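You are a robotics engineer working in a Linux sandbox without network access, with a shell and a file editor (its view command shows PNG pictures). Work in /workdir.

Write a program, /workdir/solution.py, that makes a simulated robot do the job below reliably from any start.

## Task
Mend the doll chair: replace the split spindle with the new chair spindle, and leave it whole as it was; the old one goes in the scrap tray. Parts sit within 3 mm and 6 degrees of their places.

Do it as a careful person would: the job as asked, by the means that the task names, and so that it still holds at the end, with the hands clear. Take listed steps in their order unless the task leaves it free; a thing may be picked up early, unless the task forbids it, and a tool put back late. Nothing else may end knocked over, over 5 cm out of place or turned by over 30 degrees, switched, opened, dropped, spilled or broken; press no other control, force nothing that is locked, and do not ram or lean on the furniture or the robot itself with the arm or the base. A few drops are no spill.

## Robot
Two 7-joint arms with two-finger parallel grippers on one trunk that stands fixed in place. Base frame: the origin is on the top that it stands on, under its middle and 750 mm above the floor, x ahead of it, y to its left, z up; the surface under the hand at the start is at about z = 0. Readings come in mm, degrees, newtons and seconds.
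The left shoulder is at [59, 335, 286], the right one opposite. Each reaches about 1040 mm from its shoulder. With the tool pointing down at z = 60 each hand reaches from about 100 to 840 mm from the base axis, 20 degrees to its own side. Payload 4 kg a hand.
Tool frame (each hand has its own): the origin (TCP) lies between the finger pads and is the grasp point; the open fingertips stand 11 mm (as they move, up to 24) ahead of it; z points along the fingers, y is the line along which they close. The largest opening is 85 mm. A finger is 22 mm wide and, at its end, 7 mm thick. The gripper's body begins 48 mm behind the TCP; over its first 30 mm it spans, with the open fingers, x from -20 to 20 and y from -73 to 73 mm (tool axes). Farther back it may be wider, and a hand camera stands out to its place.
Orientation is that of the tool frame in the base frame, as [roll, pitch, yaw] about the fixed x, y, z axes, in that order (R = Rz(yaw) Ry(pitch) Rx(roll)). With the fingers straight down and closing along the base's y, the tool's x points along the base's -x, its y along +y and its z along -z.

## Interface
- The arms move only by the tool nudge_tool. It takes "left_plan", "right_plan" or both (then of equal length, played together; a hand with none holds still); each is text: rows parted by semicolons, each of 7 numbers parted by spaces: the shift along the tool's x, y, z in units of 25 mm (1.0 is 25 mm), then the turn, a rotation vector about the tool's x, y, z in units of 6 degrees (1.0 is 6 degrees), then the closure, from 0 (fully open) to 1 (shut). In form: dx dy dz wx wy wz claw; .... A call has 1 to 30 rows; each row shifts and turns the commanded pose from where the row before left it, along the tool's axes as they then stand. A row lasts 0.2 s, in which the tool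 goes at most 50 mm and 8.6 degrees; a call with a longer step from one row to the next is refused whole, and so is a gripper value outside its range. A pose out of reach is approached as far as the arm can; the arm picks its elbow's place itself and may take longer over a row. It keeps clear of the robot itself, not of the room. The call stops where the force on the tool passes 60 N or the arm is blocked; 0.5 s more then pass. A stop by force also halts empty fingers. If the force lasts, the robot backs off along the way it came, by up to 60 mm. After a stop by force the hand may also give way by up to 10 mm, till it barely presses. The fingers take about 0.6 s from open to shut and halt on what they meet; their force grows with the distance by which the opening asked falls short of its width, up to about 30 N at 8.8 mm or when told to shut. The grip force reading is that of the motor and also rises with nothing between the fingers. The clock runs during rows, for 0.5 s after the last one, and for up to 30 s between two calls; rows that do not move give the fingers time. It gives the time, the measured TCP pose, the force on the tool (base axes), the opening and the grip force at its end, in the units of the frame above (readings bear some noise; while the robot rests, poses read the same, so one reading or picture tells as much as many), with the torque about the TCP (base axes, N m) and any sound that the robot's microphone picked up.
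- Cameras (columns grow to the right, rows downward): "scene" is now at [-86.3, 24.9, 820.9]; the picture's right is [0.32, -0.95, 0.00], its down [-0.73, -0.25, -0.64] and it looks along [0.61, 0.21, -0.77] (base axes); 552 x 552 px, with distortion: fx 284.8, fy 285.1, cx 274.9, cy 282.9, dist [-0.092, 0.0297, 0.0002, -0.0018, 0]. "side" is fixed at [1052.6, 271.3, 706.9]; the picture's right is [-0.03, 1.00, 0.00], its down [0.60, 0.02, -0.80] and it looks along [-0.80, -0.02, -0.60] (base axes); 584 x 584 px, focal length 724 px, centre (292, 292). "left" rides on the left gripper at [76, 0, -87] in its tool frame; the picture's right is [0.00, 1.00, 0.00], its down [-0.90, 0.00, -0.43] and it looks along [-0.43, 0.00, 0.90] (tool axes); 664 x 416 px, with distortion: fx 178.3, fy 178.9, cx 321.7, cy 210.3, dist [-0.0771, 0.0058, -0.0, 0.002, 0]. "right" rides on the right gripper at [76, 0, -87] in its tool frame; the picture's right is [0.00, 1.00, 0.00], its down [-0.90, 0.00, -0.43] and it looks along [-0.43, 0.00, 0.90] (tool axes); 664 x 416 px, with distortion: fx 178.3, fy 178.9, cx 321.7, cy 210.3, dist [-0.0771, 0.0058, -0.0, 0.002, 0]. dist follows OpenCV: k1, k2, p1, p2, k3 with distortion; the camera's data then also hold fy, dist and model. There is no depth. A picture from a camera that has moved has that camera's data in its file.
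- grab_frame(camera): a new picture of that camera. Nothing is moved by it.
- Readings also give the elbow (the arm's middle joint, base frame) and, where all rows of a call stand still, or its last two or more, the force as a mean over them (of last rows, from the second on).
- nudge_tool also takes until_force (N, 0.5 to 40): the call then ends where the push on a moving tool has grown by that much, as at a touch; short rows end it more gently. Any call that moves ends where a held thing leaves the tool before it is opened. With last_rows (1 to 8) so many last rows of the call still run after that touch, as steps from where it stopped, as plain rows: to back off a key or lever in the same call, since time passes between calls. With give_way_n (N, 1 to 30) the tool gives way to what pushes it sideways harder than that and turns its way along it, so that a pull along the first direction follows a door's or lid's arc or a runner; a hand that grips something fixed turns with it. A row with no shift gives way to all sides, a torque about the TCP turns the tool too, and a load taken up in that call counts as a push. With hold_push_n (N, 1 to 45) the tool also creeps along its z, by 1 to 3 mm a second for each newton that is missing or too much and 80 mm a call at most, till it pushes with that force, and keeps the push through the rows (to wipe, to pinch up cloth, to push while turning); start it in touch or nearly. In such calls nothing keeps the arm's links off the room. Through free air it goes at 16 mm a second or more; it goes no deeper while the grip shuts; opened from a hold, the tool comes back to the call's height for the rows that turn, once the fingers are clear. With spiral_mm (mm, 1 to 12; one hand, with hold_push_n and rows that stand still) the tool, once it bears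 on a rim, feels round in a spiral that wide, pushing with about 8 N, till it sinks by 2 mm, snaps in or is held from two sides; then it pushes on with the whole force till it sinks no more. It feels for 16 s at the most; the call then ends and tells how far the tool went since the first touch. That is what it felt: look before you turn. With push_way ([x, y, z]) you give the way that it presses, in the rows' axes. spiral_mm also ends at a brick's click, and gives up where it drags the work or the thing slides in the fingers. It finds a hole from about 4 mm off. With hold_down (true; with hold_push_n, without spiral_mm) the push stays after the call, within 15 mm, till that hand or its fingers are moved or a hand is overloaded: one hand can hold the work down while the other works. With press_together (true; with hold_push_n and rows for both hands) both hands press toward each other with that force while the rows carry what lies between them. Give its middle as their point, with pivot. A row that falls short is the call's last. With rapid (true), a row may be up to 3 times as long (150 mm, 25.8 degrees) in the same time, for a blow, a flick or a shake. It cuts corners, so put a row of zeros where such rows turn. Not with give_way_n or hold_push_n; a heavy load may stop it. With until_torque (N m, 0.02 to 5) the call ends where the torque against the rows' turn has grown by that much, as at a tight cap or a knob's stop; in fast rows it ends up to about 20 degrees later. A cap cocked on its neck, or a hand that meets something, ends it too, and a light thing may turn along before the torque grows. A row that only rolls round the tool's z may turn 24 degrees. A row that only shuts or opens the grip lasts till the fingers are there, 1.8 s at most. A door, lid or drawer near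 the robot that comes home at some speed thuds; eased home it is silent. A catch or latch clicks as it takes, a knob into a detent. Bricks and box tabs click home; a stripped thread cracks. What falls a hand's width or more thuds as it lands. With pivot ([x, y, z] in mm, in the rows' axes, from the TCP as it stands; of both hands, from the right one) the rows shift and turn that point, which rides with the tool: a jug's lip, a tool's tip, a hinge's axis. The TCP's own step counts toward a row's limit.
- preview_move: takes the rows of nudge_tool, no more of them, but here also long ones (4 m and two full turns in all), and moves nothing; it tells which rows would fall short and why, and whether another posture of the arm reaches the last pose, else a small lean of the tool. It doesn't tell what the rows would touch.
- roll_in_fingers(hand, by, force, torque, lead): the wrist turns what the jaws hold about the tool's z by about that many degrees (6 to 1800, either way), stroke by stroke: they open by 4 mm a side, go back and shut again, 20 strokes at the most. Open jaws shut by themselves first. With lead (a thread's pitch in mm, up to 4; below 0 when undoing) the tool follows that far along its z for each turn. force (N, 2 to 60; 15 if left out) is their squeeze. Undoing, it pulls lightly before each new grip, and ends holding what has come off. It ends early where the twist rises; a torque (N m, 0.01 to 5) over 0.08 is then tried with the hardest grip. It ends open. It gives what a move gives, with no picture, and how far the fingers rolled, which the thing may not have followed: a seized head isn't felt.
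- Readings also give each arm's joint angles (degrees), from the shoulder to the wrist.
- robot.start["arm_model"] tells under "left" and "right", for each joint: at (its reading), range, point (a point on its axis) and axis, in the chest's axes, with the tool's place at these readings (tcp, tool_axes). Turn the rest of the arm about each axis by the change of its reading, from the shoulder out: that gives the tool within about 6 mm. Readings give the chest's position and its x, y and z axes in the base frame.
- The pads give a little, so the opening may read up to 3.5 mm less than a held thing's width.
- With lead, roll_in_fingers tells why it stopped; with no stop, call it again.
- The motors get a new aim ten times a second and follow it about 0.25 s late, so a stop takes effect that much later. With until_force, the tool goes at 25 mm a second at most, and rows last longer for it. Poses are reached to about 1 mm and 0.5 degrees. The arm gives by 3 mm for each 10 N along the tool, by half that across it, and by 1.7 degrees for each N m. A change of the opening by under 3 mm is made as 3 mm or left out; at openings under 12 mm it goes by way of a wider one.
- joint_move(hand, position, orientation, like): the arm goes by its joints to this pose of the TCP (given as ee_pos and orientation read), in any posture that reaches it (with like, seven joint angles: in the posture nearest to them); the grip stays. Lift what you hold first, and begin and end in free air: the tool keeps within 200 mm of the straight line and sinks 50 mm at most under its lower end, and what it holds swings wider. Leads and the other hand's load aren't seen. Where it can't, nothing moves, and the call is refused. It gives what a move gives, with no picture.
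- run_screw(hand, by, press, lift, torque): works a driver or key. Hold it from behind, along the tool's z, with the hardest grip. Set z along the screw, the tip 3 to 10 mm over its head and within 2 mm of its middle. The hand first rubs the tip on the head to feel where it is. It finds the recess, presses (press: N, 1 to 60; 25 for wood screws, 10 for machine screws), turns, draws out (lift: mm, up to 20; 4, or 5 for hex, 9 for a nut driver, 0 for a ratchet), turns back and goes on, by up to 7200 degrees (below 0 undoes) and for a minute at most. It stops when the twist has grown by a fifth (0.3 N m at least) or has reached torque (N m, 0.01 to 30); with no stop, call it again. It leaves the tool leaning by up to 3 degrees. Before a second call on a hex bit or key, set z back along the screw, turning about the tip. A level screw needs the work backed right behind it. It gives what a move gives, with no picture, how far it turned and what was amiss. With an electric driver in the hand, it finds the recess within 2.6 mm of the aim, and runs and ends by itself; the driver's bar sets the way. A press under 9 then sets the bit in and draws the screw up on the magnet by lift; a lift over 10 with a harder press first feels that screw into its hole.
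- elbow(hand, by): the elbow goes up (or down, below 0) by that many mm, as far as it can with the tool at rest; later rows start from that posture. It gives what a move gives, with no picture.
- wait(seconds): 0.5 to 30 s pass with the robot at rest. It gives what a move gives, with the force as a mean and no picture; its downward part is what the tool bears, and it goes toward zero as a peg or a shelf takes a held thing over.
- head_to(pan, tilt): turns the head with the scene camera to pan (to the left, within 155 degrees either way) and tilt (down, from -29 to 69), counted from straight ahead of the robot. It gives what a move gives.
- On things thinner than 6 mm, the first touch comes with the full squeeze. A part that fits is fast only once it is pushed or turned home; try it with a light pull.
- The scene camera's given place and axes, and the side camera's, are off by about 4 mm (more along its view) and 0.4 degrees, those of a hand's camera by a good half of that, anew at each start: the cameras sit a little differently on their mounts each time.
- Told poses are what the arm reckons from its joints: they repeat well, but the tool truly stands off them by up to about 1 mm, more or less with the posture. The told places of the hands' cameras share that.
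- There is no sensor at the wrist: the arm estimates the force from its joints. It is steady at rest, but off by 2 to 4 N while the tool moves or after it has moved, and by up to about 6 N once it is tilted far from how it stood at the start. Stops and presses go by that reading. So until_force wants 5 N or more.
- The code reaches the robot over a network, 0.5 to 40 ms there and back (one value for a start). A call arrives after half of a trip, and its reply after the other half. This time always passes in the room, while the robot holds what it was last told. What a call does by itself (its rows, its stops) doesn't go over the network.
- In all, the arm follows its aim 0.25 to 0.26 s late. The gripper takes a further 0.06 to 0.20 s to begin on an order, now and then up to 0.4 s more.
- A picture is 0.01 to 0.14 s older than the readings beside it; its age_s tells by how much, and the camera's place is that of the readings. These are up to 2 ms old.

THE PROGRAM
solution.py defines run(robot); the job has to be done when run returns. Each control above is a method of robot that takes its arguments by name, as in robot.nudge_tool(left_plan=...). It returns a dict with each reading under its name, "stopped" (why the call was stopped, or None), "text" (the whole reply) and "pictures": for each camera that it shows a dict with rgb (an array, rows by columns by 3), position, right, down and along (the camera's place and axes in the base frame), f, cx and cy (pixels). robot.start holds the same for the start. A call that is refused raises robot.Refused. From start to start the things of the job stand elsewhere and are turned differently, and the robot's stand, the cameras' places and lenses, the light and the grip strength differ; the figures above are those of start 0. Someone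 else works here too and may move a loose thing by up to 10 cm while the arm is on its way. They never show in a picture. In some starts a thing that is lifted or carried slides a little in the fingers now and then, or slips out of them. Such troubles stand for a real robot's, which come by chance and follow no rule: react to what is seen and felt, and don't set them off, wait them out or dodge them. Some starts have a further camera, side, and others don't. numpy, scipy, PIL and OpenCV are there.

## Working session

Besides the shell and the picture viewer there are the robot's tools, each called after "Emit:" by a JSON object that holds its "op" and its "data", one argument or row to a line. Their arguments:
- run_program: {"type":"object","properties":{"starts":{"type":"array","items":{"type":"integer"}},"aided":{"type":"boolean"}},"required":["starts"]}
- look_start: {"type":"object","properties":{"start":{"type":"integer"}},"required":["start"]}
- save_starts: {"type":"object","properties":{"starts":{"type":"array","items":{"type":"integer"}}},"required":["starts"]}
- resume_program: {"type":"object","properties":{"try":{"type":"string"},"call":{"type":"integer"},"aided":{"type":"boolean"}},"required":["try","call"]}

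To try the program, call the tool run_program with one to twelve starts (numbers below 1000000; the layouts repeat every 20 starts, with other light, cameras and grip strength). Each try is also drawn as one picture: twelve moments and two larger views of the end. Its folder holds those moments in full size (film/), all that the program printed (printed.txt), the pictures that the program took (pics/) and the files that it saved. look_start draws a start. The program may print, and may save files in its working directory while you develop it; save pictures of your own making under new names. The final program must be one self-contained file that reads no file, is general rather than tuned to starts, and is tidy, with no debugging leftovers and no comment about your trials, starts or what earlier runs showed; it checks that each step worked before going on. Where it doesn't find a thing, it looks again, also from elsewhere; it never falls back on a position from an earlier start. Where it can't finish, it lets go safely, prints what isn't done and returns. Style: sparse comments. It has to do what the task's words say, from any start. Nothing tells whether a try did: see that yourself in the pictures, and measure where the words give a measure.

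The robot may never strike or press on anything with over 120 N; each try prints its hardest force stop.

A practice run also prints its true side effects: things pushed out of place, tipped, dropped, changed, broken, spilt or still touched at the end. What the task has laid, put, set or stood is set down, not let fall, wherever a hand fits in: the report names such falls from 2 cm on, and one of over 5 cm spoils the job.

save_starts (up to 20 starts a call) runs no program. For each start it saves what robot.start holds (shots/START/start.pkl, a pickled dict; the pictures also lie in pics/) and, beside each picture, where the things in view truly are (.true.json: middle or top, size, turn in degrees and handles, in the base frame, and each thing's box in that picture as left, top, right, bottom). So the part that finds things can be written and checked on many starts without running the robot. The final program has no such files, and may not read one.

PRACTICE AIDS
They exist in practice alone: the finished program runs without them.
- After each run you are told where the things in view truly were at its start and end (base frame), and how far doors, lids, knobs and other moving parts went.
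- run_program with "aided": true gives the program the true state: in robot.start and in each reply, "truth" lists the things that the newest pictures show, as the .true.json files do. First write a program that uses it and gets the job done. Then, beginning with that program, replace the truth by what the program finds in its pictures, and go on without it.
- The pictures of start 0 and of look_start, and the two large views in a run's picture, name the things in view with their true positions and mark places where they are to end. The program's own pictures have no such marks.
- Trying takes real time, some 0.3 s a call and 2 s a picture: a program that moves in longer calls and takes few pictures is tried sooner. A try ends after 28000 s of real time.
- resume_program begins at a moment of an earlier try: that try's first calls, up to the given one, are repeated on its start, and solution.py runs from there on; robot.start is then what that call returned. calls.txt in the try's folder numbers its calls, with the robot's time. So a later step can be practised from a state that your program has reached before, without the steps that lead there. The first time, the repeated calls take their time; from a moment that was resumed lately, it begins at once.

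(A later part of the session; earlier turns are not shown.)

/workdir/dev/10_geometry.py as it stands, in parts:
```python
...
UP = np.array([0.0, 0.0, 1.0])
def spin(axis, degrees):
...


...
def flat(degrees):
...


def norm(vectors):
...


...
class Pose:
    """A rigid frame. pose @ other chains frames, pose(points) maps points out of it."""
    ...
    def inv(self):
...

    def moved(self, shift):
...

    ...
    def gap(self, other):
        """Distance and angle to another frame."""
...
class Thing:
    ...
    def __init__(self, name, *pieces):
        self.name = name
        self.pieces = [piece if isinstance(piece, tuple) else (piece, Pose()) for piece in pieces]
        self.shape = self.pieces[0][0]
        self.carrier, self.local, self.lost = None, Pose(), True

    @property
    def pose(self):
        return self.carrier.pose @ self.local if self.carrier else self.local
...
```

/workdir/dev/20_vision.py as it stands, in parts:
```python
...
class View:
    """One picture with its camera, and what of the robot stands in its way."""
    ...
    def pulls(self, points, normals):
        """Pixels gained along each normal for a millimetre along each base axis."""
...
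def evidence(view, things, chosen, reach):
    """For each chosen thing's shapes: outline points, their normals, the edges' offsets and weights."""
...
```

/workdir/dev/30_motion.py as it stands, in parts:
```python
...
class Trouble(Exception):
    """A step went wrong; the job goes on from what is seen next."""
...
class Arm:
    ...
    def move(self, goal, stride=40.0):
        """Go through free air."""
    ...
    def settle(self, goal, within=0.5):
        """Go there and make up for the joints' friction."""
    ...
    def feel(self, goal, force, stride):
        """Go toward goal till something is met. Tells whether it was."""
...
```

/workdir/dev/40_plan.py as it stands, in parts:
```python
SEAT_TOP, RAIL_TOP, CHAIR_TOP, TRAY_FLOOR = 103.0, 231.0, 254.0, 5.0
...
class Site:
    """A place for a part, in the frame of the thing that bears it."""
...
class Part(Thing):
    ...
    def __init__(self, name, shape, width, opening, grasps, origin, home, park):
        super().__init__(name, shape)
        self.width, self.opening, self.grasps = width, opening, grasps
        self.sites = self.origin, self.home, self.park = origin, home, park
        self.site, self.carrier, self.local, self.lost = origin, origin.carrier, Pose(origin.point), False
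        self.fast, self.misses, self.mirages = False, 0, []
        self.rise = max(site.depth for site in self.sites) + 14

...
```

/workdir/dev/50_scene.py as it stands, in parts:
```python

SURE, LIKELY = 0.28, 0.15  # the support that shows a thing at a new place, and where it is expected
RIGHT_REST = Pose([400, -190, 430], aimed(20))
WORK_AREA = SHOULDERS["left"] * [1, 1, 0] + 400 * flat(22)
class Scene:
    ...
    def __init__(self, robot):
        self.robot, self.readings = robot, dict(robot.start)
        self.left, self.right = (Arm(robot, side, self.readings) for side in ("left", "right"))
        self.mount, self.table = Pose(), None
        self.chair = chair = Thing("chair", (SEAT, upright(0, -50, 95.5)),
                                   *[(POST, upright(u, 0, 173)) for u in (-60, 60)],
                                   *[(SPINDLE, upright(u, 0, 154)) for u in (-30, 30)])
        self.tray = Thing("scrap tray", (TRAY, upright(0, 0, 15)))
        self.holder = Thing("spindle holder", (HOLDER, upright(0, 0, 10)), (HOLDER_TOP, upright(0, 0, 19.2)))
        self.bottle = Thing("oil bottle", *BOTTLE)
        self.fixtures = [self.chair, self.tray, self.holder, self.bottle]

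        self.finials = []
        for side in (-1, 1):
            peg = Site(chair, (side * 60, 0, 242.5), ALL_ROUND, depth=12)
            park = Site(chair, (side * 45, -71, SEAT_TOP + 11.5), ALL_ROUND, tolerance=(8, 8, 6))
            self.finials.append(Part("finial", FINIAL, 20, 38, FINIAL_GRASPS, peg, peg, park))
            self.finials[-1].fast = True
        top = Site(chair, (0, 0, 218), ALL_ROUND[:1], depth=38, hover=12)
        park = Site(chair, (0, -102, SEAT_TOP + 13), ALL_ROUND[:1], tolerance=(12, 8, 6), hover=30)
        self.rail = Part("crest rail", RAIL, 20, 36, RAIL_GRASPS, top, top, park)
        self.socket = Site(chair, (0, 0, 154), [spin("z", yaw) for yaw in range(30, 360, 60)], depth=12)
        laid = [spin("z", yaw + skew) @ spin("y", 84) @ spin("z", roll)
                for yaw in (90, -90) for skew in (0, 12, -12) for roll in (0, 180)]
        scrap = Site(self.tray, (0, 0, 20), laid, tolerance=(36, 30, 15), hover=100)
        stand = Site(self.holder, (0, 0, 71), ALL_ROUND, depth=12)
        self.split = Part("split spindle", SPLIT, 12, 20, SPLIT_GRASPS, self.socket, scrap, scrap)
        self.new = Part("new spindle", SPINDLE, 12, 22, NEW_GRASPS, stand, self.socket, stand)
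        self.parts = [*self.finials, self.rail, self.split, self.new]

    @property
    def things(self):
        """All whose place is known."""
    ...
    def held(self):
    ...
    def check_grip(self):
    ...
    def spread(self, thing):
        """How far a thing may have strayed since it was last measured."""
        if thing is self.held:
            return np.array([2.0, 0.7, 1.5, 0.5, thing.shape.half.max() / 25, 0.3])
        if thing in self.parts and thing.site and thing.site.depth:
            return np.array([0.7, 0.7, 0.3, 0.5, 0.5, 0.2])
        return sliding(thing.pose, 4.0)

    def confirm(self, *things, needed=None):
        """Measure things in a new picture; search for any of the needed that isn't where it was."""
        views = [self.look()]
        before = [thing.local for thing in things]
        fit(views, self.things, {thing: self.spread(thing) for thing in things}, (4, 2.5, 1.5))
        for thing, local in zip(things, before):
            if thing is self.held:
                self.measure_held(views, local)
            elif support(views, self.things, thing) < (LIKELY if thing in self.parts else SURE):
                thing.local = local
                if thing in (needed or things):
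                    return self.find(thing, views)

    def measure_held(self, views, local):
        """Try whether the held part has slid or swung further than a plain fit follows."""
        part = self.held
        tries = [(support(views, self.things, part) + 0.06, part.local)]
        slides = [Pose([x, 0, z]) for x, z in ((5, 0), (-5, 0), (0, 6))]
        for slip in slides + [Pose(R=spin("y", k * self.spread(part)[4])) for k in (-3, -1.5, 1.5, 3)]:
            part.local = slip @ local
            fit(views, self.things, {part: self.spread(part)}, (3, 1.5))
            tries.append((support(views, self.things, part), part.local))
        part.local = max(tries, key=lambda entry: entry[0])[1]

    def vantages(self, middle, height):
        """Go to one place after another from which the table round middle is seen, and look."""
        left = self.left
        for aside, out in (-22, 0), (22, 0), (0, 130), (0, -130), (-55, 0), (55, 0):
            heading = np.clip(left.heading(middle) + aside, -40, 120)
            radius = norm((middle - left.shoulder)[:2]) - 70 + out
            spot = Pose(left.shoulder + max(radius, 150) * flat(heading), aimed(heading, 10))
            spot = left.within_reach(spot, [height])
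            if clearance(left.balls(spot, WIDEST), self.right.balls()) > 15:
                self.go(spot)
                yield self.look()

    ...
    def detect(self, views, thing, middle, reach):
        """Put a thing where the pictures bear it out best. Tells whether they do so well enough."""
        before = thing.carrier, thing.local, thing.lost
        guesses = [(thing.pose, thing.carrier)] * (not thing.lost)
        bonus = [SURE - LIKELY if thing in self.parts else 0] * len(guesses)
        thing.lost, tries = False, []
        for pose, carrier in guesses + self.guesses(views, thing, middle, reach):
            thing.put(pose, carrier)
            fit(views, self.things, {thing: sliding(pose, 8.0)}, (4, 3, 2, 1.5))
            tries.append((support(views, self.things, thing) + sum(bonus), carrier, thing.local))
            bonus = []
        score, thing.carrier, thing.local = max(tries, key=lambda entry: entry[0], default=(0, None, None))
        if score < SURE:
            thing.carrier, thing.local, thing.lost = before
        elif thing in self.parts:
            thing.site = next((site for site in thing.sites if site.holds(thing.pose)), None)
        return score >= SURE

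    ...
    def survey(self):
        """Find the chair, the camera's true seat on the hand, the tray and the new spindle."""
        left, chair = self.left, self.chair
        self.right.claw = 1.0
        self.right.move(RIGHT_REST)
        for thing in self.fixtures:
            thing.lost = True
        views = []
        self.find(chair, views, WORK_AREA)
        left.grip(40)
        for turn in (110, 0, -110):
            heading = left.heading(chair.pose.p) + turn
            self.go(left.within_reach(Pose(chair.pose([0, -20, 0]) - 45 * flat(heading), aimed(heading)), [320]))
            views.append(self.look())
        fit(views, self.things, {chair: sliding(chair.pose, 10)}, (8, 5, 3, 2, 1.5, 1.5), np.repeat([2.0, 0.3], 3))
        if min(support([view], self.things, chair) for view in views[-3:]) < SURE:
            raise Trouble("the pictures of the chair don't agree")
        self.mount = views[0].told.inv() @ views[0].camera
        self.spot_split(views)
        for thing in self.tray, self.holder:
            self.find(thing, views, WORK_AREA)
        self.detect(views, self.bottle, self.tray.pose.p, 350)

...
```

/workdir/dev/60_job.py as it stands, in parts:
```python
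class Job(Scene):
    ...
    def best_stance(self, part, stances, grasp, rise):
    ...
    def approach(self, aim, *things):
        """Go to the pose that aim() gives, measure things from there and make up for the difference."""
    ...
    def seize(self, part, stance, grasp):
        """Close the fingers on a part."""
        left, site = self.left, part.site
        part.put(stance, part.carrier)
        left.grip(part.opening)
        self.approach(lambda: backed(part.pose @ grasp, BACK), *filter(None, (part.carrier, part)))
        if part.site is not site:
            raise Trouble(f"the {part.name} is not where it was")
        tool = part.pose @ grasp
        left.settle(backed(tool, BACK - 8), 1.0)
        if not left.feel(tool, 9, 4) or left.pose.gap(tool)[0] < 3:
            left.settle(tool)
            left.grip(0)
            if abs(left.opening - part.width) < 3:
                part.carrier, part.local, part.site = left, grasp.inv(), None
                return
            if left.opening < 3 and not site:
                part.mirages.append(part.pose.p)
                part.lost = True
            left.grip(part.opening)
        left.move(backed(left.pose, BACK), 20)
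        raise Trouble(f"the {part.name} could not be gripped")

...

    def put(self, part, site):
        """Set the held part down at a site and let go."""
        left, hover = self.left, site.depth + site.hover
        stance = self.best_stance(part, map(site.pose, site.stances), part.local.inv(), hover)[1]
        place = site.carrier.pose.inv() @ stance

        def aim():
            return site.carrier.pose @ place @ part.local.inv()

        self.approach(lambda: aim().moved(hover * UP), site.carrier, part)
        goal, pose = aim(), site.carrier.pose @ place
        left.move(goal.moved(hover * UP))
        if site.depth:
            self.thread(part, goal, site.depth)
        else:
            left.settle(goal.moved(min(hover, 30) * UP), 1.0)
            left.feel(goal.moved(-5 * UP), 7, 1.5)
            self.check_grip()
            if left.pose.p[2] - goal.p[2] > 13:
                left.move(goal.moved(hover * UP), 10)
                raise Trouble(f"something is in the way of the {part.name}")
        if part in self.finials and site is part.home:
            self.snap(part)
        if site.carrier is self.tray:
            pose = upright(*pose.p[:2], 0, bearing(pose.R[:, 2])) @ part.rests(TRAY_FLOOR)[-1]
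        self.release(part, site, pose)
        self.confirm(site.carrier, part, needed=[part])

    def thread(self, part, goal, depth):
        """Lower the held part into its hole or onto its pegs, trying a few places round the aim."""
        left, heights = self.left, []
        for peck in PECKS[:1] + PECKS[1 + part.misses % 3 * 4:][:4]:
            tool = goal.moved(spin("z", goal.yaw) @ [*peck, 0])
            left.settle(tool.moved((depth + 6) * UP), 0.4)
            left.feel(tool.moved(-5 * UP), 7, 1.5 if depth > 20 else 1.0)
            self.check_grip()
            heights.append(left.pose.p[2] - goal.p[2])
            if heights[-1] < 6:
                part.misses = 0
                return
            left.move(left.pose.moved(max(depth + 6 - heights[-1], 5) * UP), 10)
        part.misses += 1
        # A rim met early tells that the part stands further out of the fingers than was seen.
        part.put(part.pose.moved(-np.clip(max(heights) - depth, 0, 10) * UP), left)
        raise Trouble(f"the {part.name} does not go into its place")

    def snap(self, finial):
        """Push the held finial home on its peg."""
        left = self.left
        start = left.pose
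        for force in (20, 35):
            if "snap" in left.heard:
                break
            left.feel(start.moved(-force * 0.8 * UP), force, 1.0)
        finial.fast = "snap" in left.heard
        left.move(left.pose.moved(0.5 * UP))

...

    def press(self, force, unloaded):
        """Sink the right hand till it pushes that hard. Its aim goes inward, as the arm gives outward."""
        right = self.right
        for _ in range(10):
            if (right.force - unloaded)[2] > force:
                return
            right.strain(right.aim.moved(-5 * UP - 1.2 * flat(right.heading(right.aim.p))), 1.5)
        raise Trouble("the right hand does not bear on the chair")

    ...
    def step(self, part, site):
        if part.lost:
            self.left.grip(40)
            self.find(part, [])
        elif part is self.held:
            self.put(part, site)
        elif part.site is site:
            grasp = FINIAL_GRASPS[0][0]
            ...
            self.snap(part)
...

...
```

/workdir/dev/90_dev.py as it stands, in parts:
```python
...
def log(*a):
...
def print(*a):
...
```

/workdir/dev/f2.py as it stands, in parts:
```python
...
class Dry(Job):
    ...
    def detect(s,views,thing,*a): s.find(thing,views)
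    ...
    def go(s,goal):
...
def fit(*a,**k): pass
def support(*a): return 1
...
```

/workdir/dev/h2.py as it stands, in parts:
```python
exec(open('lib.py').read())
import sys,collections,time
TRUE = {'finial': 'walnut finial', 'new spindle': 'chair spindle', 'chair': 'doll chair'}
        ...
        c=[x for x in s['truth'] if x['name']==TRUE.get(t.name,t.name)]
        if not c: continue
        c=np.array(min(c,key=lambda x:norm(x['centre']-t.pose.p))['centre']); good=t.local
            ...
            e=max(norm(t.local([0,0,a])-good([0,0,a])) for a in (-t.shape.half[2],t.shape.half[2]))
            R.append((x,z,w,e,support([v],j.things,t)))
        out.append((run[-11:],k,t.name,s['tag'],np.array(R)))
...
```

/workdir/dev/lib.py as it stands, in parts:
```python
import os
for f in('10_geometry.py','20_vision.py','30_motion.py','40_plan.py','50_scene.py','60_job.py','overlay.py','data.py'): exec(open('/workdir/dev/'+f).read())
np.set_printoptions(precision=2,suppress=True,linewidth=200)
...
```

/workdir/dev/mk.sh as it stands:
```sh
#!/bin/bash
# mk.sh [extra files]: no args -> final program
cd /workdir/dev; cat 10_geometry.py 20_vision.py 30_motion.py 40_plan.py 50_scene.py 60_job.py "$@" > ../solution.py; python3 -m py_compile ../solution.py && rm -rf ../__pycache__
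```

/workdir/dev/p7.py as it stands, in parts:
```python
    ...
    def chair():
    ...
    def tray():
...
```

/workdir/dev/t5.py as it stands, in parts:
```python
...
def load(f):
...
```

```bash
cd /workdir/dev; export OMP_NUM_THREADS=1; cat > sup2.py <<'EOF'
def sups(views, things, thing):
    weights, ways = [np.zeros(0)], [np.zeros((0, 2))]
    for view in views:
        for _, points, normals, shifts, sure in evidence(view, things, [thing], 1.5):
            weights.append(sure * np.exp(-shifts ** 2 / 1.5))
            ways.append(view.pulls(points, normals)[:, :2])
    weights, ways = np.concatenate(weights), np.vstack(ways)
    c = ways @ np.array([flat(a)[:2] for a in range(0, 360, 15)]).T / norm(ways)[:, None]
    mean = weights.sum() / (len(weights) + 6); out=[]
    for facing,pr in ((c**4,6),(np.maximum(c,0)**4,3),(np.maximum(c,0)**8,2)):
        side=(weights @ facing + pr * mean) / (facing.sum(0) + pr)
        out+= [side.min(), side.mean(), np.exp(np.log(side+1e-3).mean())]
    return out
EOF
sed -e 's/support(\[v\],j.things,t)/*sups([v],j.things,t)/' -e "s/^import sys,collections,time/import sys,collections,time; exec(open('sup2.py').read())/" -e "s/if not c: continue/if not c or t is not j.new: continue/" h2.py > h2b.py; python3 h2b.py 0 & python3 h2b.py 1; wait; cat > h3.py <<'EOF'
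import pickle,numpy as np,collections
np.set_printoptions(suppress=True)
O=sum([pickle.load(open(f'/tmp/h2_{i}.pkl','rb')) for i in (0,1)],[])
for c in range(4,13):
  D=collections.defaultdict(list)
  for run,k,n,tag,R in O:
    if run.startswith('022') and k>=27 or (run,k) in (('022_start28',25),('022_start37',25)): continue
    d=R[:,3]; far=R[d>4]
    D[n].append((R[0,c],far[:,c].max()))
  for n,a in D.items():
    a=np.array(a); print(c,n,len(a),'true',np.percentile(a[:,0],[0,10,50]).round(2),'false',np.percentile(a[:,1],[50,90,100]).round(2),'diff',np.percentile(a[:,0]-a[:,1],[0,10,25,50]).round(2))
EOF
python3 h3.py
```

```text
4 new spindle 22 true [0.26 0.27 0.38] false [0.3  0.37 0.48] diff [0.   0.01 0.04 0.07]
5 new spindle 22 true [0.29 0.3  0.41] false [0.35 0.43 0.52] diff [0.01 0.01 0.03 0.06]
6 new spindle 22 true [0.29 0.3  0.41] false [0.35 0.43 0.52] diff [0.01 0.01 0.04 0.06]
7 new spindle 22 true [0.17 0.21 0.33] false [0.22 0.27 0.35] diff [-0.    0.01  0.02  0.11]
8 new spindle 22 true [0.29 0.31 0.41] false [0.36 0.41 0.51] diff [0.   0.01 0.03 0.06]
9 new spindle 22 true [0.28 0.3  0.4 ] false [0.35 0.39 0.5 ] diff [0.   0.01 0.04 0.07]
10 new spindle 22 true [0.16 0.2  0.32] false [0.21 0.25 0.32] diff [-0.01  0.    0.03  0.11]
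11 new spindle 22 true [0.3  0.31 0.41] false [0.35 0.42 0.52] diff [0.   0.02 0.03 0.07]
12 new spindle 22 true [0.29 0.3  0.4 ] false [0.33 0.39 0.5 ] diff [0.   0.02 0.05 0.07]
```

```bash
cd /workdir/dev; export OMP_NUM_THREADS=1; python3 - <<'EOF'
def sub(p,*pairs):
    s=open(p).read()
    for a,b in zip(pairs[::2],pairs[1::2]):
        assert s.count(a)==1,(p,a,s.count(a)); s=s.replace(a,b)
    open(p,'w').write(s)
open('sub.py','w').write('''def sub(p,*pairs):
    s=open(p).read()
    for a,b in zip(pairs[::2],pairs[1::2]):
        assert s.count(a)==1,(p,a,s.count(a)); s=s.replace(a,b)
    open(p,'w').write(s)
''')
sub('10_geometry.py','''        self.carrier, self.local, self.lost = None, Pose(), True

    @property''','''        self.carrier, self.local, self.lost = None, Pose(), True
        self.likely, self.sure = 0.2, 0.28  # the support that shows it where expected, and at a new place

    @property''')
sub('40_plan.py','''        self.fast, self.misses, self.mirages = False, 0, []
''','''        self.fast, self.slid, self.misses, self.mirages = False, False, 0, []
''')
sub('50_scene.py','''SURE, LIKELY = 0.28, 0.15  # the support that shows a thing at a new place, and where it is expected
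''','',
'''        self.parts = [*self.finials, self.rail, self.split, self.new]
''','''        self.parts = [*self.finials, self.rail, self.split, self.new]
        self.beside_socket = Site(chair, (0, -18, SEAT_TOP + 63), self.socket.stances, hover=20)
        self.new.likely, self.bottle.sure, self.rail.likely, self.rail.sure = 0.12, 0.16, 0.4, 0.45
''',
'''            return np.array([2.0, 0.7, 1.5, 0.5, thing.shape.half.max() / 25, 0.3])
''','''            return np.array([2.0, 0.7, 0.5 if thing.shape.round else 1.5, 0.5, thing.shape.half.max() / 25, 0.3])
''',
'''< (LIKELY if thing in self.parts else SURE):''','''< thing.likely:''',
'''        """Try whether the held part has slid or swung further than a plain fit follows."""
        part = self.held
        tries = [(support(views, self.things, part) + 0.06, part.local)]
        slides = [Pose([x, 0, z]) for x, z in ((5, 0), (-5, 0), (0, 6))]
        for slip in slides + [Pose(R=spin("y", k * self.spread(part)[4])) for k in (-3, -1.5, 1.5, 3)]:
            part.local = slip @ local
            fit(views, self.things, {part: self.spread(part)}, (3, 1.5))
            tries.append((support(views, self.things, part), part.local))
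        part.local = max(tries, key=lambda entry: entry[0])[1]
''','''        """Try whether the held part has slid or swung further than a plain fit follows.

        On a slim part a slide along the fingers looks like one across them, so that is left to touch.
        """
        part = self.held
        tries = [(support(views, self.things, part) + 0.05 * (not part.slid), part.local)]
        depths = [0] if part.shape.round else range(-10, 16, 5)
        swings = [0] if part in self.finials else range(-6, 7, 3)
        if tries[0][0] < part.sure + 0.25:
            for x, z, swing in itertools.product(range(-12, 13, 4), depths, swings):
                part.local = Pose([x, 0, z], spin("y", swing)) @ local
                fit(views, self.things, {part: self.spread(part)}, (3, 1.5))
                tries.append((support(views, self.things, part) - norm([x, z, swing]) / 400, part.local))
        part.local = max(tries, key=lambda entry: entry[0])[1]
        part.slid |= part.local.gap(local)[0] > 2.5
''',
'''bonus = [SURE - LIKELY if thing in self.parts else 0] * len(guesses)''','''bonus = [thing.sure - thing.likely] * len(guesses)''',
'''        if score < SURE:''','''        if score < thing.sure:''','''return score >= SURE''','''return score >= thing.sure''',
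'''for view in views[-3:]) < SURE:''','''for view in views[-3:]) < chair.sure:''',
'''        self.detect(views, self.bottle, self.tray.pose.p, 350)''','''        self.detect(views, self.bottle, WORK_AREA, 550)''')
sub('60_job.py','''                part.carrier, part.local, part.site = left, grasp.inv(), None
''','''                part.carrier, part.local, part.site, part.slid = left, grasp.inv(), None, False
''',
'''    def put(self, part, site):
        """Set the held part down at a site and let go."""
        left, hover = self.left, site.depth + site.hover
        stance = self.best_stance(part, map(site.pose, site.stances), part.local.inv(), hover)[1]
        place = site.carrier.pose.inv() @ stance

        def aim():
            return site.carrier.pose @ place @ part.local.inv()

        self.approach(lambda: aim().moved(hover * UP), site.carrier, part)
        goal, pose = aim(), site.carrier.pose @ place
        left.move(goal.moved(hover * UP))
        if site.depth:
            self.thread(part, goal, site.depth)
        else:
            left.settle(goal.moved(min(hover, 30) * UP), 1.0)
            left.feel(goal.moved(-5 * UP), 7, 1.5)
            self.check_grip()
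            if left.pose.p[2] - goal.p[2] > 13:
                left.move(goal.moved(hover * UP), 10)
                raise Trouble(f"something is in the way of the {part.name}")
        if part in self.finials and site is part.home:
''','''    def bring(self, part, site):
        """Carry the held part to just above a site. Gives the tool's pose that would set it there."""
        hover = site.depth + site.hover
        stance = self.best_stance(part, map(site.pose, site.stances), part.local.inv(), hover)[1]
        place = site.carrier.pose.inv() @ stance

        def aim():
            return site.carrier.pose @ place @ part.local.inv()

        self.approach(lambda: aim().moved(hover * UP), site.carrier, part)
        if site.depth and part.slid:
            raise Trouble(f"the {part.name} has slid in the fingers")
        self.left.move(aim().moved(hover * UP))
        return aim()

    def touch_down(self, goal, hover):
        """Lower the held part onto a level top. Tells how much earlier than expected it met it."""
        left = self.left
        left.settle(goal.moved(min(hover, 30) * UP), 1.0)
        left.feel(goal.moved(-12 * UP), 7, 1.5)
        self.check_grip()
        early = left.pose.p[2] - goal.p[2]
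        if early > 16:
            left.move(goal.moved(hover * UP), 10)
            raise Trouble(f"something is in the way of the {self.held.name}")
        return early

    def gauge(self, part, site):
        """Feel how far the held part stands out of the fingers."""
        goal = self.bring(part, site)
        early = self.touch_down(goal, site.hover)
        part.put(part.pose.moved(-early * UP), self.left)
        part.slid = False
        self.left.move(self.left.pose.moved(site.hover * UP), 10)

    def put(self, part, site):
        """Set the held part down at a site and let go."""
        goal = self.bring(part, site)
        pose = goal @ part.local
        if site.depth:
            self.thread(part, goal, site.depth)
        else:
            self.touch_down(goal, site.hover)
        if part in self.finials and site is part.home:
''',
'''        left, heights = self.left, []
''','''        left = self.left
''',
'''            heights.append(left.pose.p[2] - goal.p[2])
            if heights[-1] < 6:
                part.misses = 0
                return
            left.move(left.pose.moved(max(depth + 6 - heights[-1], 5) * UP), 10)
        part.misses += 1
        # A rim met early tells that the part stands further out of the fingers than was seen.
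        part.put(part.pose.moved(-np.clip(max(heights) - depth, 0, 10) * UP), left)
''','''            height = left.pose.p[2] - goal.p[2]
            if height < 4.5:
                return
            left.move(left.pose.moved(max(depth + 6 - height, 5) * UP), 10)
            if height > depth + 4:
                break
        part.misses, part.slid = part.misses + 1, True
''',
'''        elif part is self.held:
            self.put(part, site)
''','''        elif part is self.held and part is self.new and part.slid:
            self.gauge(part, self.beside_socket)
        elif part is self.held:
            self.put(part, part.park if part.slid else site)
''')
sub('90_dev.py','''    def press(self, force''','''    def snap(self, finial):
        z = self.left.pose.p[2]; log('  seat', finial.name, round(finial.pose.p[2] - 242.5, 1)); super().snap(finial)
    def release(self, part, site, pose):
        if part is self.held: log('  release', part.name, round(part.pose.p[2] - site.pose().p[2], 1))
        super().release(part, site, pose)
    def press(self, force''')
EOF
grep -n "SURE\|LIKELY" [1-9]0_*.py; sed -n '/def thread/,/def snap/p' 60_job.py; cat f2.py
```

```text
    def thread(self, part, goal, depth):
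        """Lower the held part into its hole or onto its pegs, trying a few places round the aim."""
        left = self.left
        for peck in PECKS[:1] + PECKS[1 + part.misses % 3 * 4:][:4]:
            tool = goal.moved(spin("z", goal.yaw) @ [*peck, 0])
            left.settle(tool.moved((depth + 6) * UP), 0.4)
            left.feel(tool.moved(-5 * UP), 7, 1.5 if depth > 20 else 1.0)
            self.check_grip()
            height = left.pose.p[2] - goal.p[2]
            if height < 4.5:
                return
            left.move(left.pose.moved(max(depth + 6 - height, 5) * UP), 10)
            if height > depth + 4:
                break
        part.misses, part.slid = part.misses + 1, True
        raise Trouble(f"the {part.name} does not go into its place")

    def snap(self, finial):
# kinematic dry run of the whole job (no vision): f2.py first step [jitter seed]
exec(open('lib.py').read())
import sys,time
class Kin:
    class Refused(Exception): pass
    def __init__(s,i): s.start=start(i); s.rows=0; s.worst=99
    def set(s,arm,pose):
        R={arm.side+'_ee_pos':pose.p,arm.side+'_orientation':Rotation.from_matrix(pose.R).as_euler('xyz',degrees=True),arm.side+'_elbow':arm.joints(pose)[0],arm.side+'_joint angles':arm.posture(pose),'stopped':None,'text':''}
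        return R
    def nudge_tool(s,left_plan=None,right_plan=None,until_force=0):
        J=s.J; arm=J.left if left_plan else J.right; pose=s.cmd.get(arm.side) or arm.pose
        for r in (left_plan or right_plan).split(';'):
            r=np.array(r.split(),float); assert norm(r[:3])*25<=50 and norm(r[3:6])*6<=8.6,r
            pose=pose.stepped(np.r_[r[:3]*25,r[3:6]*6]); s.rows+=1
            if arm is J.left and arm.slack(pose)<s.worst:
                import traceback; s.worst=arm.slack(pose); s.where=' '.join(f.name for f in traceback.extract_stack()[2:-2])+f' {pose.p.round()} lean {pose.lean:.0f} '+str(np.round(arm.posture(pose)))
        s.cmd[arm.side]=pose; R=s.set(arm,pose)
        near=min(J.parts,key=lambda p:norm(p.pose.p-pose.p)-40*(p.width<15 and pose.p[2]<215 and not J.rail.site is J.rail.home)) if not J.held else J.held
        R[arm.side+'_grip_width']=(s.target.width if arm is J.left else 0) if r[6]==1 else (1-r[6])*85.3
        R['text']='heard: snap' if until_force>15 else '' if until_force else 'heard: pop'
        return R
    def preview_move(s,**k): return dict(text='')
    def joint_move(s,hand,position,orientation,like):
        s.cmd[hand]=Pose(position,Rotation.from_euler('xyz',orientation,degrees=True).as_matrix()); return s.set(s.J.left,s.cmd[hand])
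class Dry(Job):
    def look(s): return None
    def confirm(s,*a,**k): pass
    def press(s,*a): pass
    def seize(s,part,*a): s.robot.target=part; super().seize(part,*a)
    def find(s,thing,views,middle=None):
        if thing is s.chair:
            for _ in zip(range(2),s.vantages(middle,470)): pass
        thing.put(s.true[thing.name]); thing.lost=False
    def detect(s,views,thing,*a): s.find(thing,views)
    def spot_split(s,v): pass
    def go(s,goal):
        room=s.room(arm=s.right); travel=s.left.travel
        super().go(goal)
def fit(*a,**k): pass
def support(*a): return 1
_cw=cheapest_way; LOG=[]
def cheapest_way(t,a,b):
    w=_cw(t,a,b)
    if w: LOG.append(max(t[c] for c in w[2:-2]) if len(w)>4 else 0)
    return w
class V: told=camera=Pose()
Dry.look=lambda s:V
rng=np.random.default_rng(int(sys.argv[3])) if len(sys.argv)>3 else None
for i in range(int(sys.argv[1]),20,int(sys.argv[2])):
    t0=time.time(); T=truth_of(i); C,t,h=layout(T); K=Kin(i); K.cmd={}; J=K.J=Dry(K); LOG.clear()
    b=[x for x in T if x['name']=='oil bottle']; b=b[0]['centre'] if b else (900,-300)
    J.true={'chair':C,'scrap tray':upright(*t.p[:2],0,t.yaw),'spindle holder':upright(*h.p[:2],0,h.yaw),'oil bottle':upright(*b[:2])}
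    if rng:
        k=['chair','scrap tray','spindle holder'][i%3]
        for _ in range(100):
            new=J.true[k].moved(flat(rng.uniform(0,360))*rng.uniform(40,100))@upright(0,0,0,rng.uniform(-20,20)); P={**J.true,k:new}
            ctr={n:(p([0,-50,0]) if n=='chair' else p.p) for n,p in P.items()}; rad={'chair':100,'scrap tray':75,'spindle holder':35,'oil bottle':20}
            if all(norm(ctr[k]-ctr[n])>rad[k]+rad[n] for n in P if n!=k): J.true[k]=new; break
    J.mend(); J.withdraw(); J.report()
    print(i,'rows',K.rows,'slack',round(K.worst,1),'tolls',np.sort(LOG)[-3:].round(),K.where if K.worst<-1 and 'vantages' not in K.where else '',J.true['chair'].p.round(),round(J.true['chair'].yaw),flush=True)
```

```bash
cd /workdir/dev; export OMP_NUM_THREADS=1; grep -n "def gauge\|def bring\|def touch_down" 60_job.py; grep -n "shaded" 20_vision.py
(python3 f2.py 0 7 > /tmp/a0 2>&1 &  python3 b1.py 0 2>&1 | head -3; wait; cat /tmp/a0); ./mk.sh 90_dev.py
```

```text
89:    def bring(self, part, site):
104:    def touch_down(self, goal, hover):
116:    def gauge(self, part, site):
126:    def shaded(self, points):
147:                           0.6 * self.shaded(points)[:, None])
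022_start24 372 ['366>368:0.03', '431>431:0.04', '67>68:0.04', '178>177:0.06']
022_start35 468 ['409>412:0.06', '883>876:0.07', '303>300:0.06', '263>265:0.04']
022_start37 448 ['405>402:0.05', '365>368:0.04', '357>362:0.04', '881>879:0.04']
0 rows 903 slack 8.8 tolls [11. 12. 13.]  [554. 246.   0.] 54
7 rows 929 slack -3.1 tolls [11. 12. 13.]  [623. 427.   0.] 43
14 rows 913 slack 3.8 tolls [11. 12. 13.]  [605. 316.   0.] -12
```

Emit:
{"op": "run_program", "data": {
  "starts": [37,41,42,43,44,45,46,47],
  "aided": true
}}

```text
start 37: the program ran to its end; ended at 409 s after 274 calls; force stops 0; side effects: none; picture: runs/024_start37/film.png
truly, at the start (base frame, mm): doll chair middle [544.0, 318.0, 122.0], turned 54.0 degrees; chair spindle middle [485.0, 322.0, 154.0], turned 54.0 degrees; chair spindle middle [517.0, 492.0, 71.0], turned 69.0 degrees; chair spindle middle [520.0, 371.0, 154.0], turned 54.0 degrees; crest rail middle [503.0, 347.0, 218.0], turned 54.0 degrees; walnut finial middle [468.0, 298.0, 243.0], turned 54.0 degrees; walnut finial middle [538.0, 395.0, 243.0], turned 54.0 degrees; split spindle middle [503.0, 347.0, 154.0], turned 54.0 degrees; chair scrap top [355.0, 406.0, 5.0], turned 23.0 degrees; oil bottle middle [478.0, -25.0, 45.0], turned 45.0 degrees; scrap tray middle [355.0, 406.0, 15.0], turned 23.0 degrees; wax brush middle [424.0, -80.0, 20.0], turned 45.0 degrees; oak gift tray middle [284.0, 53.0, 15.0], turned 45.0 degrees; beeswax tin middle [363.0, -140.0, 15.0], turned 45.0 degrees; spindle holder middle [517.0, 492.0, 10.0], turned 69.0 degrees
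truly, at the end (base frame, mm): doll chair middle [545.0, 318.0, 122.0], turned 54.0 degrees; chair spindle middle [487.0, 323.0, 154.0], turned 54.0 degrees; chair spindle middle [504.0, 347.0, 154.0], turned 9.0 degrees; chair spindle middle [522.0, 371.0, 154.0], turned 55.0 degrees; crest rail middle [505.0, 347.0, 218.0], turned 54.0 degrees; walnut finial middle [469.0, 298.0, 243.0], turned -43.0 degrees; walnut finial middle [540.0, 396.0, 243.0], turned 54.0 degrees; split spindle middle [356.0, 407.0, 12.0], turned 24.0 degrees; chair scrap top [355.0, 406.0, 5.0], turned 23.0 degrees; spindle holder middle [517.0, 492.0, 10.0], turned 69.0 degrees; beeswax tin middle [363.0, -140.0, 15.0], turned 45.0 degrees; wax brush middle [424.0, -80.0, 20.0], turned 45.0 degrees; oil bottle middle [478.0, -25.0, 45.0], turned 45.0 degrees; scrap tray middle [355.0, 406.0, 15.0], turned 23.0 degrees

start 41: the program ran to its end; ended at 420 s after 283 calls; force stops 0; side effects: none; picture: runs/024_start41/film.png
truly, at the start (base frame, mm): doll chair middle [593.0, 205.0, 122.0], turned 59.0 degrees; chair spindle middle [535.0, 205.0, 154.0], turned 59.0 degrees; chair spindle middle [484.0, 507.0, 71.0], turned 24.0 degrees; chair spindle middle [566.0, 257.0, 154.0], turned 59.0 degrees; crest rail middle [550.0, 231.0, 218.0], turned 59.0 degrees; walnut finial middle [519.0, 179.0, 243.0], turned 59.0 degrees; walnut finial middle [581.0, 282.0, 243.0], turned 59.0 degrees; split spindle middle [550.0, 231.0, 154.0], turned 59.0 degrees; chair scrap top [431.0, 316.0, 5.0], turned 143.0 degrees; oil bottle middle [407.0, -25.0, 45.0], turned 45.0 degrees; wax brush middle [353.0, -80.0, 20.0], turned 45.0 degrees; spindle holder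 middle [484.0, 507.0, 10.0], turned 24.0 degrees; scrap tray middle [431.0, 316.0, 15.0], turned 143.0 degrees; oak gift tray middle [213.0, 53.0, 15.0], turned 45.0 degrees; beeswax tin middle [293.0, -140.0, 15.0], turned 45.0 degrees
truly, at the end (base frame, mm): doll chair middle [593.0, 205.0, 122.0], turned 58.0 degrees; chair spindle middle [535.0, 205.0, 154.0], turned 58.0 degrees; chair spindle middle [551.0, 231.0, 154.0], turned -31.0 degrees; chair spindle middle [567.0, 256.0, 154.0], turned 60.0 degrees; crest rail middle [551.0, 231.0, 218.0], turned 58.0 degrees; walnut finial middle [519.0, 180.0, 243.0], turned -9.0 degrees; walnut finial middle [582.0, 282.0, 243.0], turned 58.0 degrees; split spindle middle [432.0, 316.0, 12.0], turned -38.0 degrees; chair scrap top [430.0, 316.0, 5.0], turned 143.0 degrees; scrap tray middle [430.0, 316.0, 15.0], turned 143.0 degrees; oil bottle middle [407.0, -25.0, 45.0], turned 45.0 degrees; wax brush middle [353.0, -80.0, 20.0], turned 45.0 degrees; beeswax tin middle [293.0, -140.0, 15.0], turned 45.0 degrees

start 42: the program ran to its end; ended at 408 s after 286 calls; force stops 0; side effects: none; picture: runs/024_start42/film.png
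truly, at the start (base frame, mm): doll chair middle [477.0, 459.0, 122.0], turned 93.0 degrees; chair spindle middle [429.0, 426.0, 154.0], turned 93.0 degrees; chair spindle middle [587.0, 583.0, 71.0], turned 66.0 degrees; chair spindle middle [426.0, 486.0, 154.0], turned 93.0 degrees; crest rail middle [428.0, 456.0, 218.0], turned 93.0 degrees; walnut finial middle [431.0, 396.0, 243.0], turned 93.0 degrees; walnut finial middle [425.0, 516.0, 243.0], turned 93.0 degrees; split spindle middle [428.0, 456.0, 154.0], turned 93.0 degrees; chair scrap top [599.0, 245.0, 5.0], turned 19.0 degrees; oil bottle middle [513.0, 10.0, 45.0], turned 45.0 degrees; wax brush middle [459.0, -45.0, 20.0], turned 45.0 degrees; beeswax tin middle [399.0, -105.0, 15.0], turned 45.0 degrees; oak gift tray middle [319.0, 88.0, 15.0], turned 45.0 degrees
truly, at the end (base frame, mm): doll chair middle [477.0, 459.0, 122.0], turned 93.0 degrees; chair spindle middle [428.0, 427.0, 154.0], turned 93.0 degrees; chair spindle middle [427.0, 457.0, 154.0], turned 123.0 degrees; chair spindle middle [425.0, 487.0, 154.0], turned 93.0 degrees; crest rail middle [427.0, 457.0, 218.0], turned 93.0 degrees; walnut finial middle [430.0, 397.0, 243.0], turned 48.0 degrees; walnut finial middle [424.0, 517.0, 243.0], turned 93.0 degrees; split spindle middle [597.0, 244.0, 12.0], turned 7.0 degrees; chair scrap top [599.0, 245.0, 5.0], turned 19.0 degrees; beeswax tin middle [399.0, -105.0, 15.0], turned 45.0 degrees; spindle holder middle [586.0, 583.0, 10.0], turned 66.0 degrees; wax brush middle [459.0, -45.0, 20.0], turned 45.0 degrees

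start 43: the program ran to its end; ended at 632 s after 410 calls; force stops 0; side effects: none; picture: runs/024_start43/film.png
truly, at the start (base frame, mm): doll chair middle [538.0, 334.0, 122.0], turned 4.0 degrees; chair spindle middle [505.0, 382.0, 154.0], turned 4.0 degrees; chair spindle middle [385.0, 520.0, 71.0], turned 60.0 degrees; chair spindle middle [564.0, 385.0, 154.0], turned 4.0 degrees; crest rail middle [535.0, 384.0, 218.0], turned 4.0 degrees; walnut finial middle [475.0, 380.0, 243.0], turned 4.0 degrees; walnut finial middle [594.0, 387.0, 243.0], turned 4.0 degrees; split spindle middle [535.0, 384.0, 154.0], turned 4.0 degrees; chair scrap top [452.0, 119.0, 5.0], turned -106.0 degrees; oil bottle middle [407.0, -25.0, 45.0], turned 45.0 degrees; wax brush middle [353.0, -80.0, 20.0], turned 45.0 degrees
truly, at the end (base frame, mm): doll chair middle [537.0, 334.0, 122.0], turned 4.0 degrees; chair spindle middle [504.0, 382.0, 154.0], turned 4.0 degrees; chair spindle middle [385.0, 520.0, 71.0], turned 60.0 degrees; chair spindle middle [564.0, 386.0, 154.0], turned 4.0 degrees; crest rail middle [541.0, 281.0, 116.0], turned 4.0 degrees; walnut finial middle [494.0, 309.0, 115.0], turned -86.0 degrees; walnut finial middle [585.0, 316.0, 115.0], turned 4.0 degrees; split spindle middle [322.0, 306.0, 7.0], turned -57.0 degrees; chair scrap top [452.0, 119.0, 5.0], turned -106.0 degrees; oil bottle middle [407.0, -25.0, 45.0], turned 45.0 degrees; wax brush middle [353.0, -80.0, 20.0], turned 45.0 degrees; beeswax tin middle [293.0, -140.0, 15.0], turned 45.0 degrees; oak gift tray middle [213.0, 53.0, 15.0], turned 45.0 degrees
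Trouble: the left arm was stopped
Trouble: the left hand has no free way
Trouble: the left hand has no free way
Trouble: the left hand has no free way
Trouble: the split spindle could not be gripped
Trouble: the split spindle could not be gripped
Trouble: the split spindle could not be gripped
Trouble: the split spindle could not be gripped
Trouble: the split spindle could not be gripped
Trouble: the split spindle could not be gripped
Trouble: the split spindle could not be gripped
Not done: the finial is not in its place.
Not done: the finial is not in its place.
Not done: the crest rail is not in its place.
Not done: the split spindle is not in its place.
Not done: the new spindle is not in its place.

start 44: the program ran to its end; ended at 415 s after 285 calls; force stops 0; side effects: none; picture: runs/024_start44/film.png
truly, at the start (base frame, mm): doll chair middle [675.0, 288.0, 122.0], turned 117.0 degrees; chair spindle middle [644.0, 239.0, 154.0], turned 117.0 degrees; chair spindle middle [561.0, 438.0, 71.0], turned 6.0 degrees; chair spindle middle [617.0, 293.0, 154.0], turned 117.0 degrees; crest rail middle [630.0, 266.0, 218.0], turned 117.0 degrees; walnut finial middle [657.0, 212.0, 243.0], turned 117.0 degrees; walnut finial middle [604.0, 319.0, 243.0], turned 117.0 degrees; split spindle middle [630.0, 266.0, 154.0], turned 117.0 degrees; chair scrap top [457.0, 380.0, 5.0], turned 52.0 degrees; oil bottle middle [513.0, 10.0, 45.0], turned 45.0 degrees; oak gift tray middle [319.0, 88.0, 15.0], turned 45.0 degrees; wax brush middle [459.0, -45.0, 20.0], turned 45.0 degrees
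truly, at the end (base frame, mm): doll chair middle [674.0, 287.0, 122.0], turned 116.0 degrees; chair spindle middle [642.0, 239.0, 154.0], turned 116.0 degrees; chair spindle middle [629.0, 266.0, 154.0], turned 56.0 degrees; chair spindle middle [616.0, 293.0, 154.0], turned 116.0 degrees; crest rail middle [629.0, 266.0, 218.0], turned 115.0 degrees; walnut finial middle [655.0, 212.0, 243.0], turned 36.0 degrees; walnut finial middle [603.0, 320.0, 243.0], turned 113.0 degrees; split spindle middle [455.0, 377.0, 12.0], turned -128.0 degrees; chair scrap top [457.0, 380.0, 5.0], turned 52.0 degrees; spindle holder middle [561.0, 438.0, 10.0], turned 6.0 degrees; scrap tray middle [457.0, 380.0, 15.0], turned 52.0 degrees; beeswax tin middle [399.0, -105.0, 15.0], turned 45.0 degrees; wax brush middle [459.0, -45.0, 20.0], turned 45.0 degrees

start 45: the program ran to its end; ended at 402 s after 267 calls; force stops 0; side effects: none; picture: runs/024_start45/film.png
truly, at the start (base frame, mm): doll chair middle [568.0, 366.0, 122.0], turned -8.0 degrees; chair spindle middle [546.0, 420.0, 154.0], turned -8.0 degrees; chair spindle middle [614.0, 562.0, 71.0], turned 14.0 degrees; chair spindle middle [605.0, 411.0, 154.0], turned -8.0 degrees; crest rail middle [575.0, 416.0, 218.0], turned -8.0 degrees; walnut finial middle [516.0, 424.0, 243.0], turned -8.0 degrees; walnut finial middle [635.0, 407.0, 243.0], turned -8.0 degrees; split spindle middle [575.0, 416.0, 154.0], turned -8.0 degrees; chair scrap top [297.0, 372.0, 5.0], turned 29.0 degrees; oil bottle middle [478.0, 45.0, 45.0], turned 45.0 degrees; wax brush middle [424.0, -9.0, 20.0], turned 45.0 degrees; beeswax tin middle [363.0, -69.0, 15.0], turned 45.0 degrees; oak gift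 tray middle [284.0, 124.0, 15.0], turned 45.0 degrees
truly, at the end (base frame, mm): doll chair middle [569.0, 367.0, 122.0], turned -9.0 degrees; chair spindle middle [547.0, 421.0, 154.0], turned -9.0 degrees; chair spindle middle [577.0, 416.0, 154.0], turned 66.0 degrees; chair spindle middle [606.0, 412.0, 154.0], turned -9.0 degrees; crest rail middle [577.0, 416.0, 218.0], turned -9.0 degrees; walnut finial middle [518.0, 425.0, 243.0], turned -93.0 degrees; walnut finial middle [636.0, 407.0, 243.0], turned -9.0 degrees; split spindle middle [297.0, 371.0, 12.0], turned -151.0 degrees; chair scrap top [297.0, 372.0, 5.0], turned 29.0 degrees; spindle holder middle [614.0, 562.0, 10.0], turned 14.0 degrees; beeswax tin middle [363.0, -69.0, 15.0], turned 45.0 degrees; wax brush middle [424.0, -9.0, 20.0], turned 45.0 degrees

start 46: the program ran to its end; ended at 416 s after 299 calls; force stops 0; side effects: none; picture: runs/024_start46/film.png
truly, at the start (base frame, mm): doll chair middle [552.0, 226.0, 122.0], turned 95.0 degrees; chair spindle middle [506.0, 191.0, 154.0], turned 95.0 degrees; chair spindle middle [394.0, 502.0, 71.0], turned 61.0 degrees; chair spindle middle [500.0, 251.0, 154.0], turned 95.0 degrees; crest rail middle [503.0, 221.0, 218.0], turned 95.0 degrees; walnut finial middle [508.0, 161.0, 243.0], turned 95.0 degrees; walnut finial middle [497.0, 281.0, 243.0], turned 95.0 degrees; split spindle middle [503.0, 221.0, 154.0], turned 95.0 degrees; chair scrap top [265.0, 315.0, 5.0], turned 48.0 degrees; oil bottle middle [407.0, -25.0, 45.0], turned 45.0 degrees; wax brush middle [353.0, -80.0, 20.0], turned 45.0 degrees; oak gift tray middle [213.0, 53.0, 15.0], turned 45.0 degrees; beeswax tin middle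 [293.0, -140.0, 15.0], turned 45.0 degrees
truly, at the end (base frame, mm): doll chair middle [553.0, 225.0, 122.0], turned 95.0 degrees; chair spindle middle [505.0, 191.0, 154.0], turned 95.0 degrees; chair spindle middle [503.0, 221.0, 154.0], turned 3.0 degrees; chair spindle middle [500.0, 251.0, 154.0], turned 95.0 degrees; crest rail middle [503.0, 221.0, 218.0], turned 95.0 degrees; walnut finial middle [508.0, 161.0, 243.0], turned 70.0 degrees; walnut finial middle [497.0, 281.0, 243.0], turned 95.0 degrees; split spindle middle [266.0, 315.0, 12.0], turned 48.0 degrees; chair scrap top [265.0, 315.0, 5.0], turned 48.0 degrees; oil bottle middle [407.0, -25.0, 45.0], turned 45.0 degrees; wax brush middle [353.0, -80.0, 20.0], turned 45.0 degrees; beeswax tin middle [293.0, -140.0, 15.0], turned 45.0 degrees

start 47: the program ran to its end; ended at 428 s after 283 calls; force stops 0; side effects: none; picture: runs/024_start47/film.png
truly, at the start (base frame, mm): doll chair middle [657.0, 390.0, 122.0], turned 43.0 degrees; chair spindle middle [601.0, 405.0, 154.0], turned 43.0 degrees; chair spindle middle [518.0, 568.0, 71.0], turned 80.0 degrees; chair spindle middle [645.0, 447.0, 154.0], turned 43.0 degrees; crest rail middle [623.0, 426.0, 218.0], turned 43.0 degrees; walnut finial middle [579.0, 385.0, 243.0], turned 43.0 degrees; walnut finial middle [667.0, 467.0, 243.0], turned 43.0 degrees; split spindle middle [623.0, 426.0, 154.0], turned 43.0 degrees; chair scrap top [496.0, 283.0, 5.0], turned 15.0 degrees; oil bottle middle [549.0, 45.0, 45.0], turned 45.0 degrees; wax brush middle [494.0, -9.0, 20.0], turned 45.0 degrees; beeswax tin middle [434.0, -69.0, 15.0], turned 45.0 degrees; spindle holder middle [518.0, 568.0,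 10.0], turned 80.0 degrees; oak gift tray middle [354.0, 124.0, 15.0], turned 45.0 degrees; scrap tray middle [496.0, 283.0, 15.0], turned 15.0 degrees
truly, at the end (base frame, mm): doll chair middle [658.0, 390.0, 122.0], turned 43.0 degrees; chair spindle middle [602.0, 406.0, 154.0], turned 43.0 degrees; chair spindle middle [624.0, 427.0, 154.0], turned 28.0 degrees; chair spindle middle [646.0, 447.0, 154.0], turned 43.0 degrees; crest rail middle [624.0, 426.0, 218.0], turned 43.0 degrees; walnut finial middle [580.0, 386.0, 243.0], turned -47.0 degrees; walnut finial middle [668.0, 467.0, 243.0], turned 42.0 degrees; split spindle middle [497.0, 282.0, 12.0], turned 14.0 degrees; chair scrap top [496.0, 283.0, 5.0], turned 15.0 degrees; spindle holder middle [518.0, 568.0, 10.0], turned 80.0 degrees; beeswax tin middle [434.0, -69.0, 15.0], turned 45.0 degrees; scrap tray middle [496.0, 283.0, 15.0], turned 15.0 degrees
```

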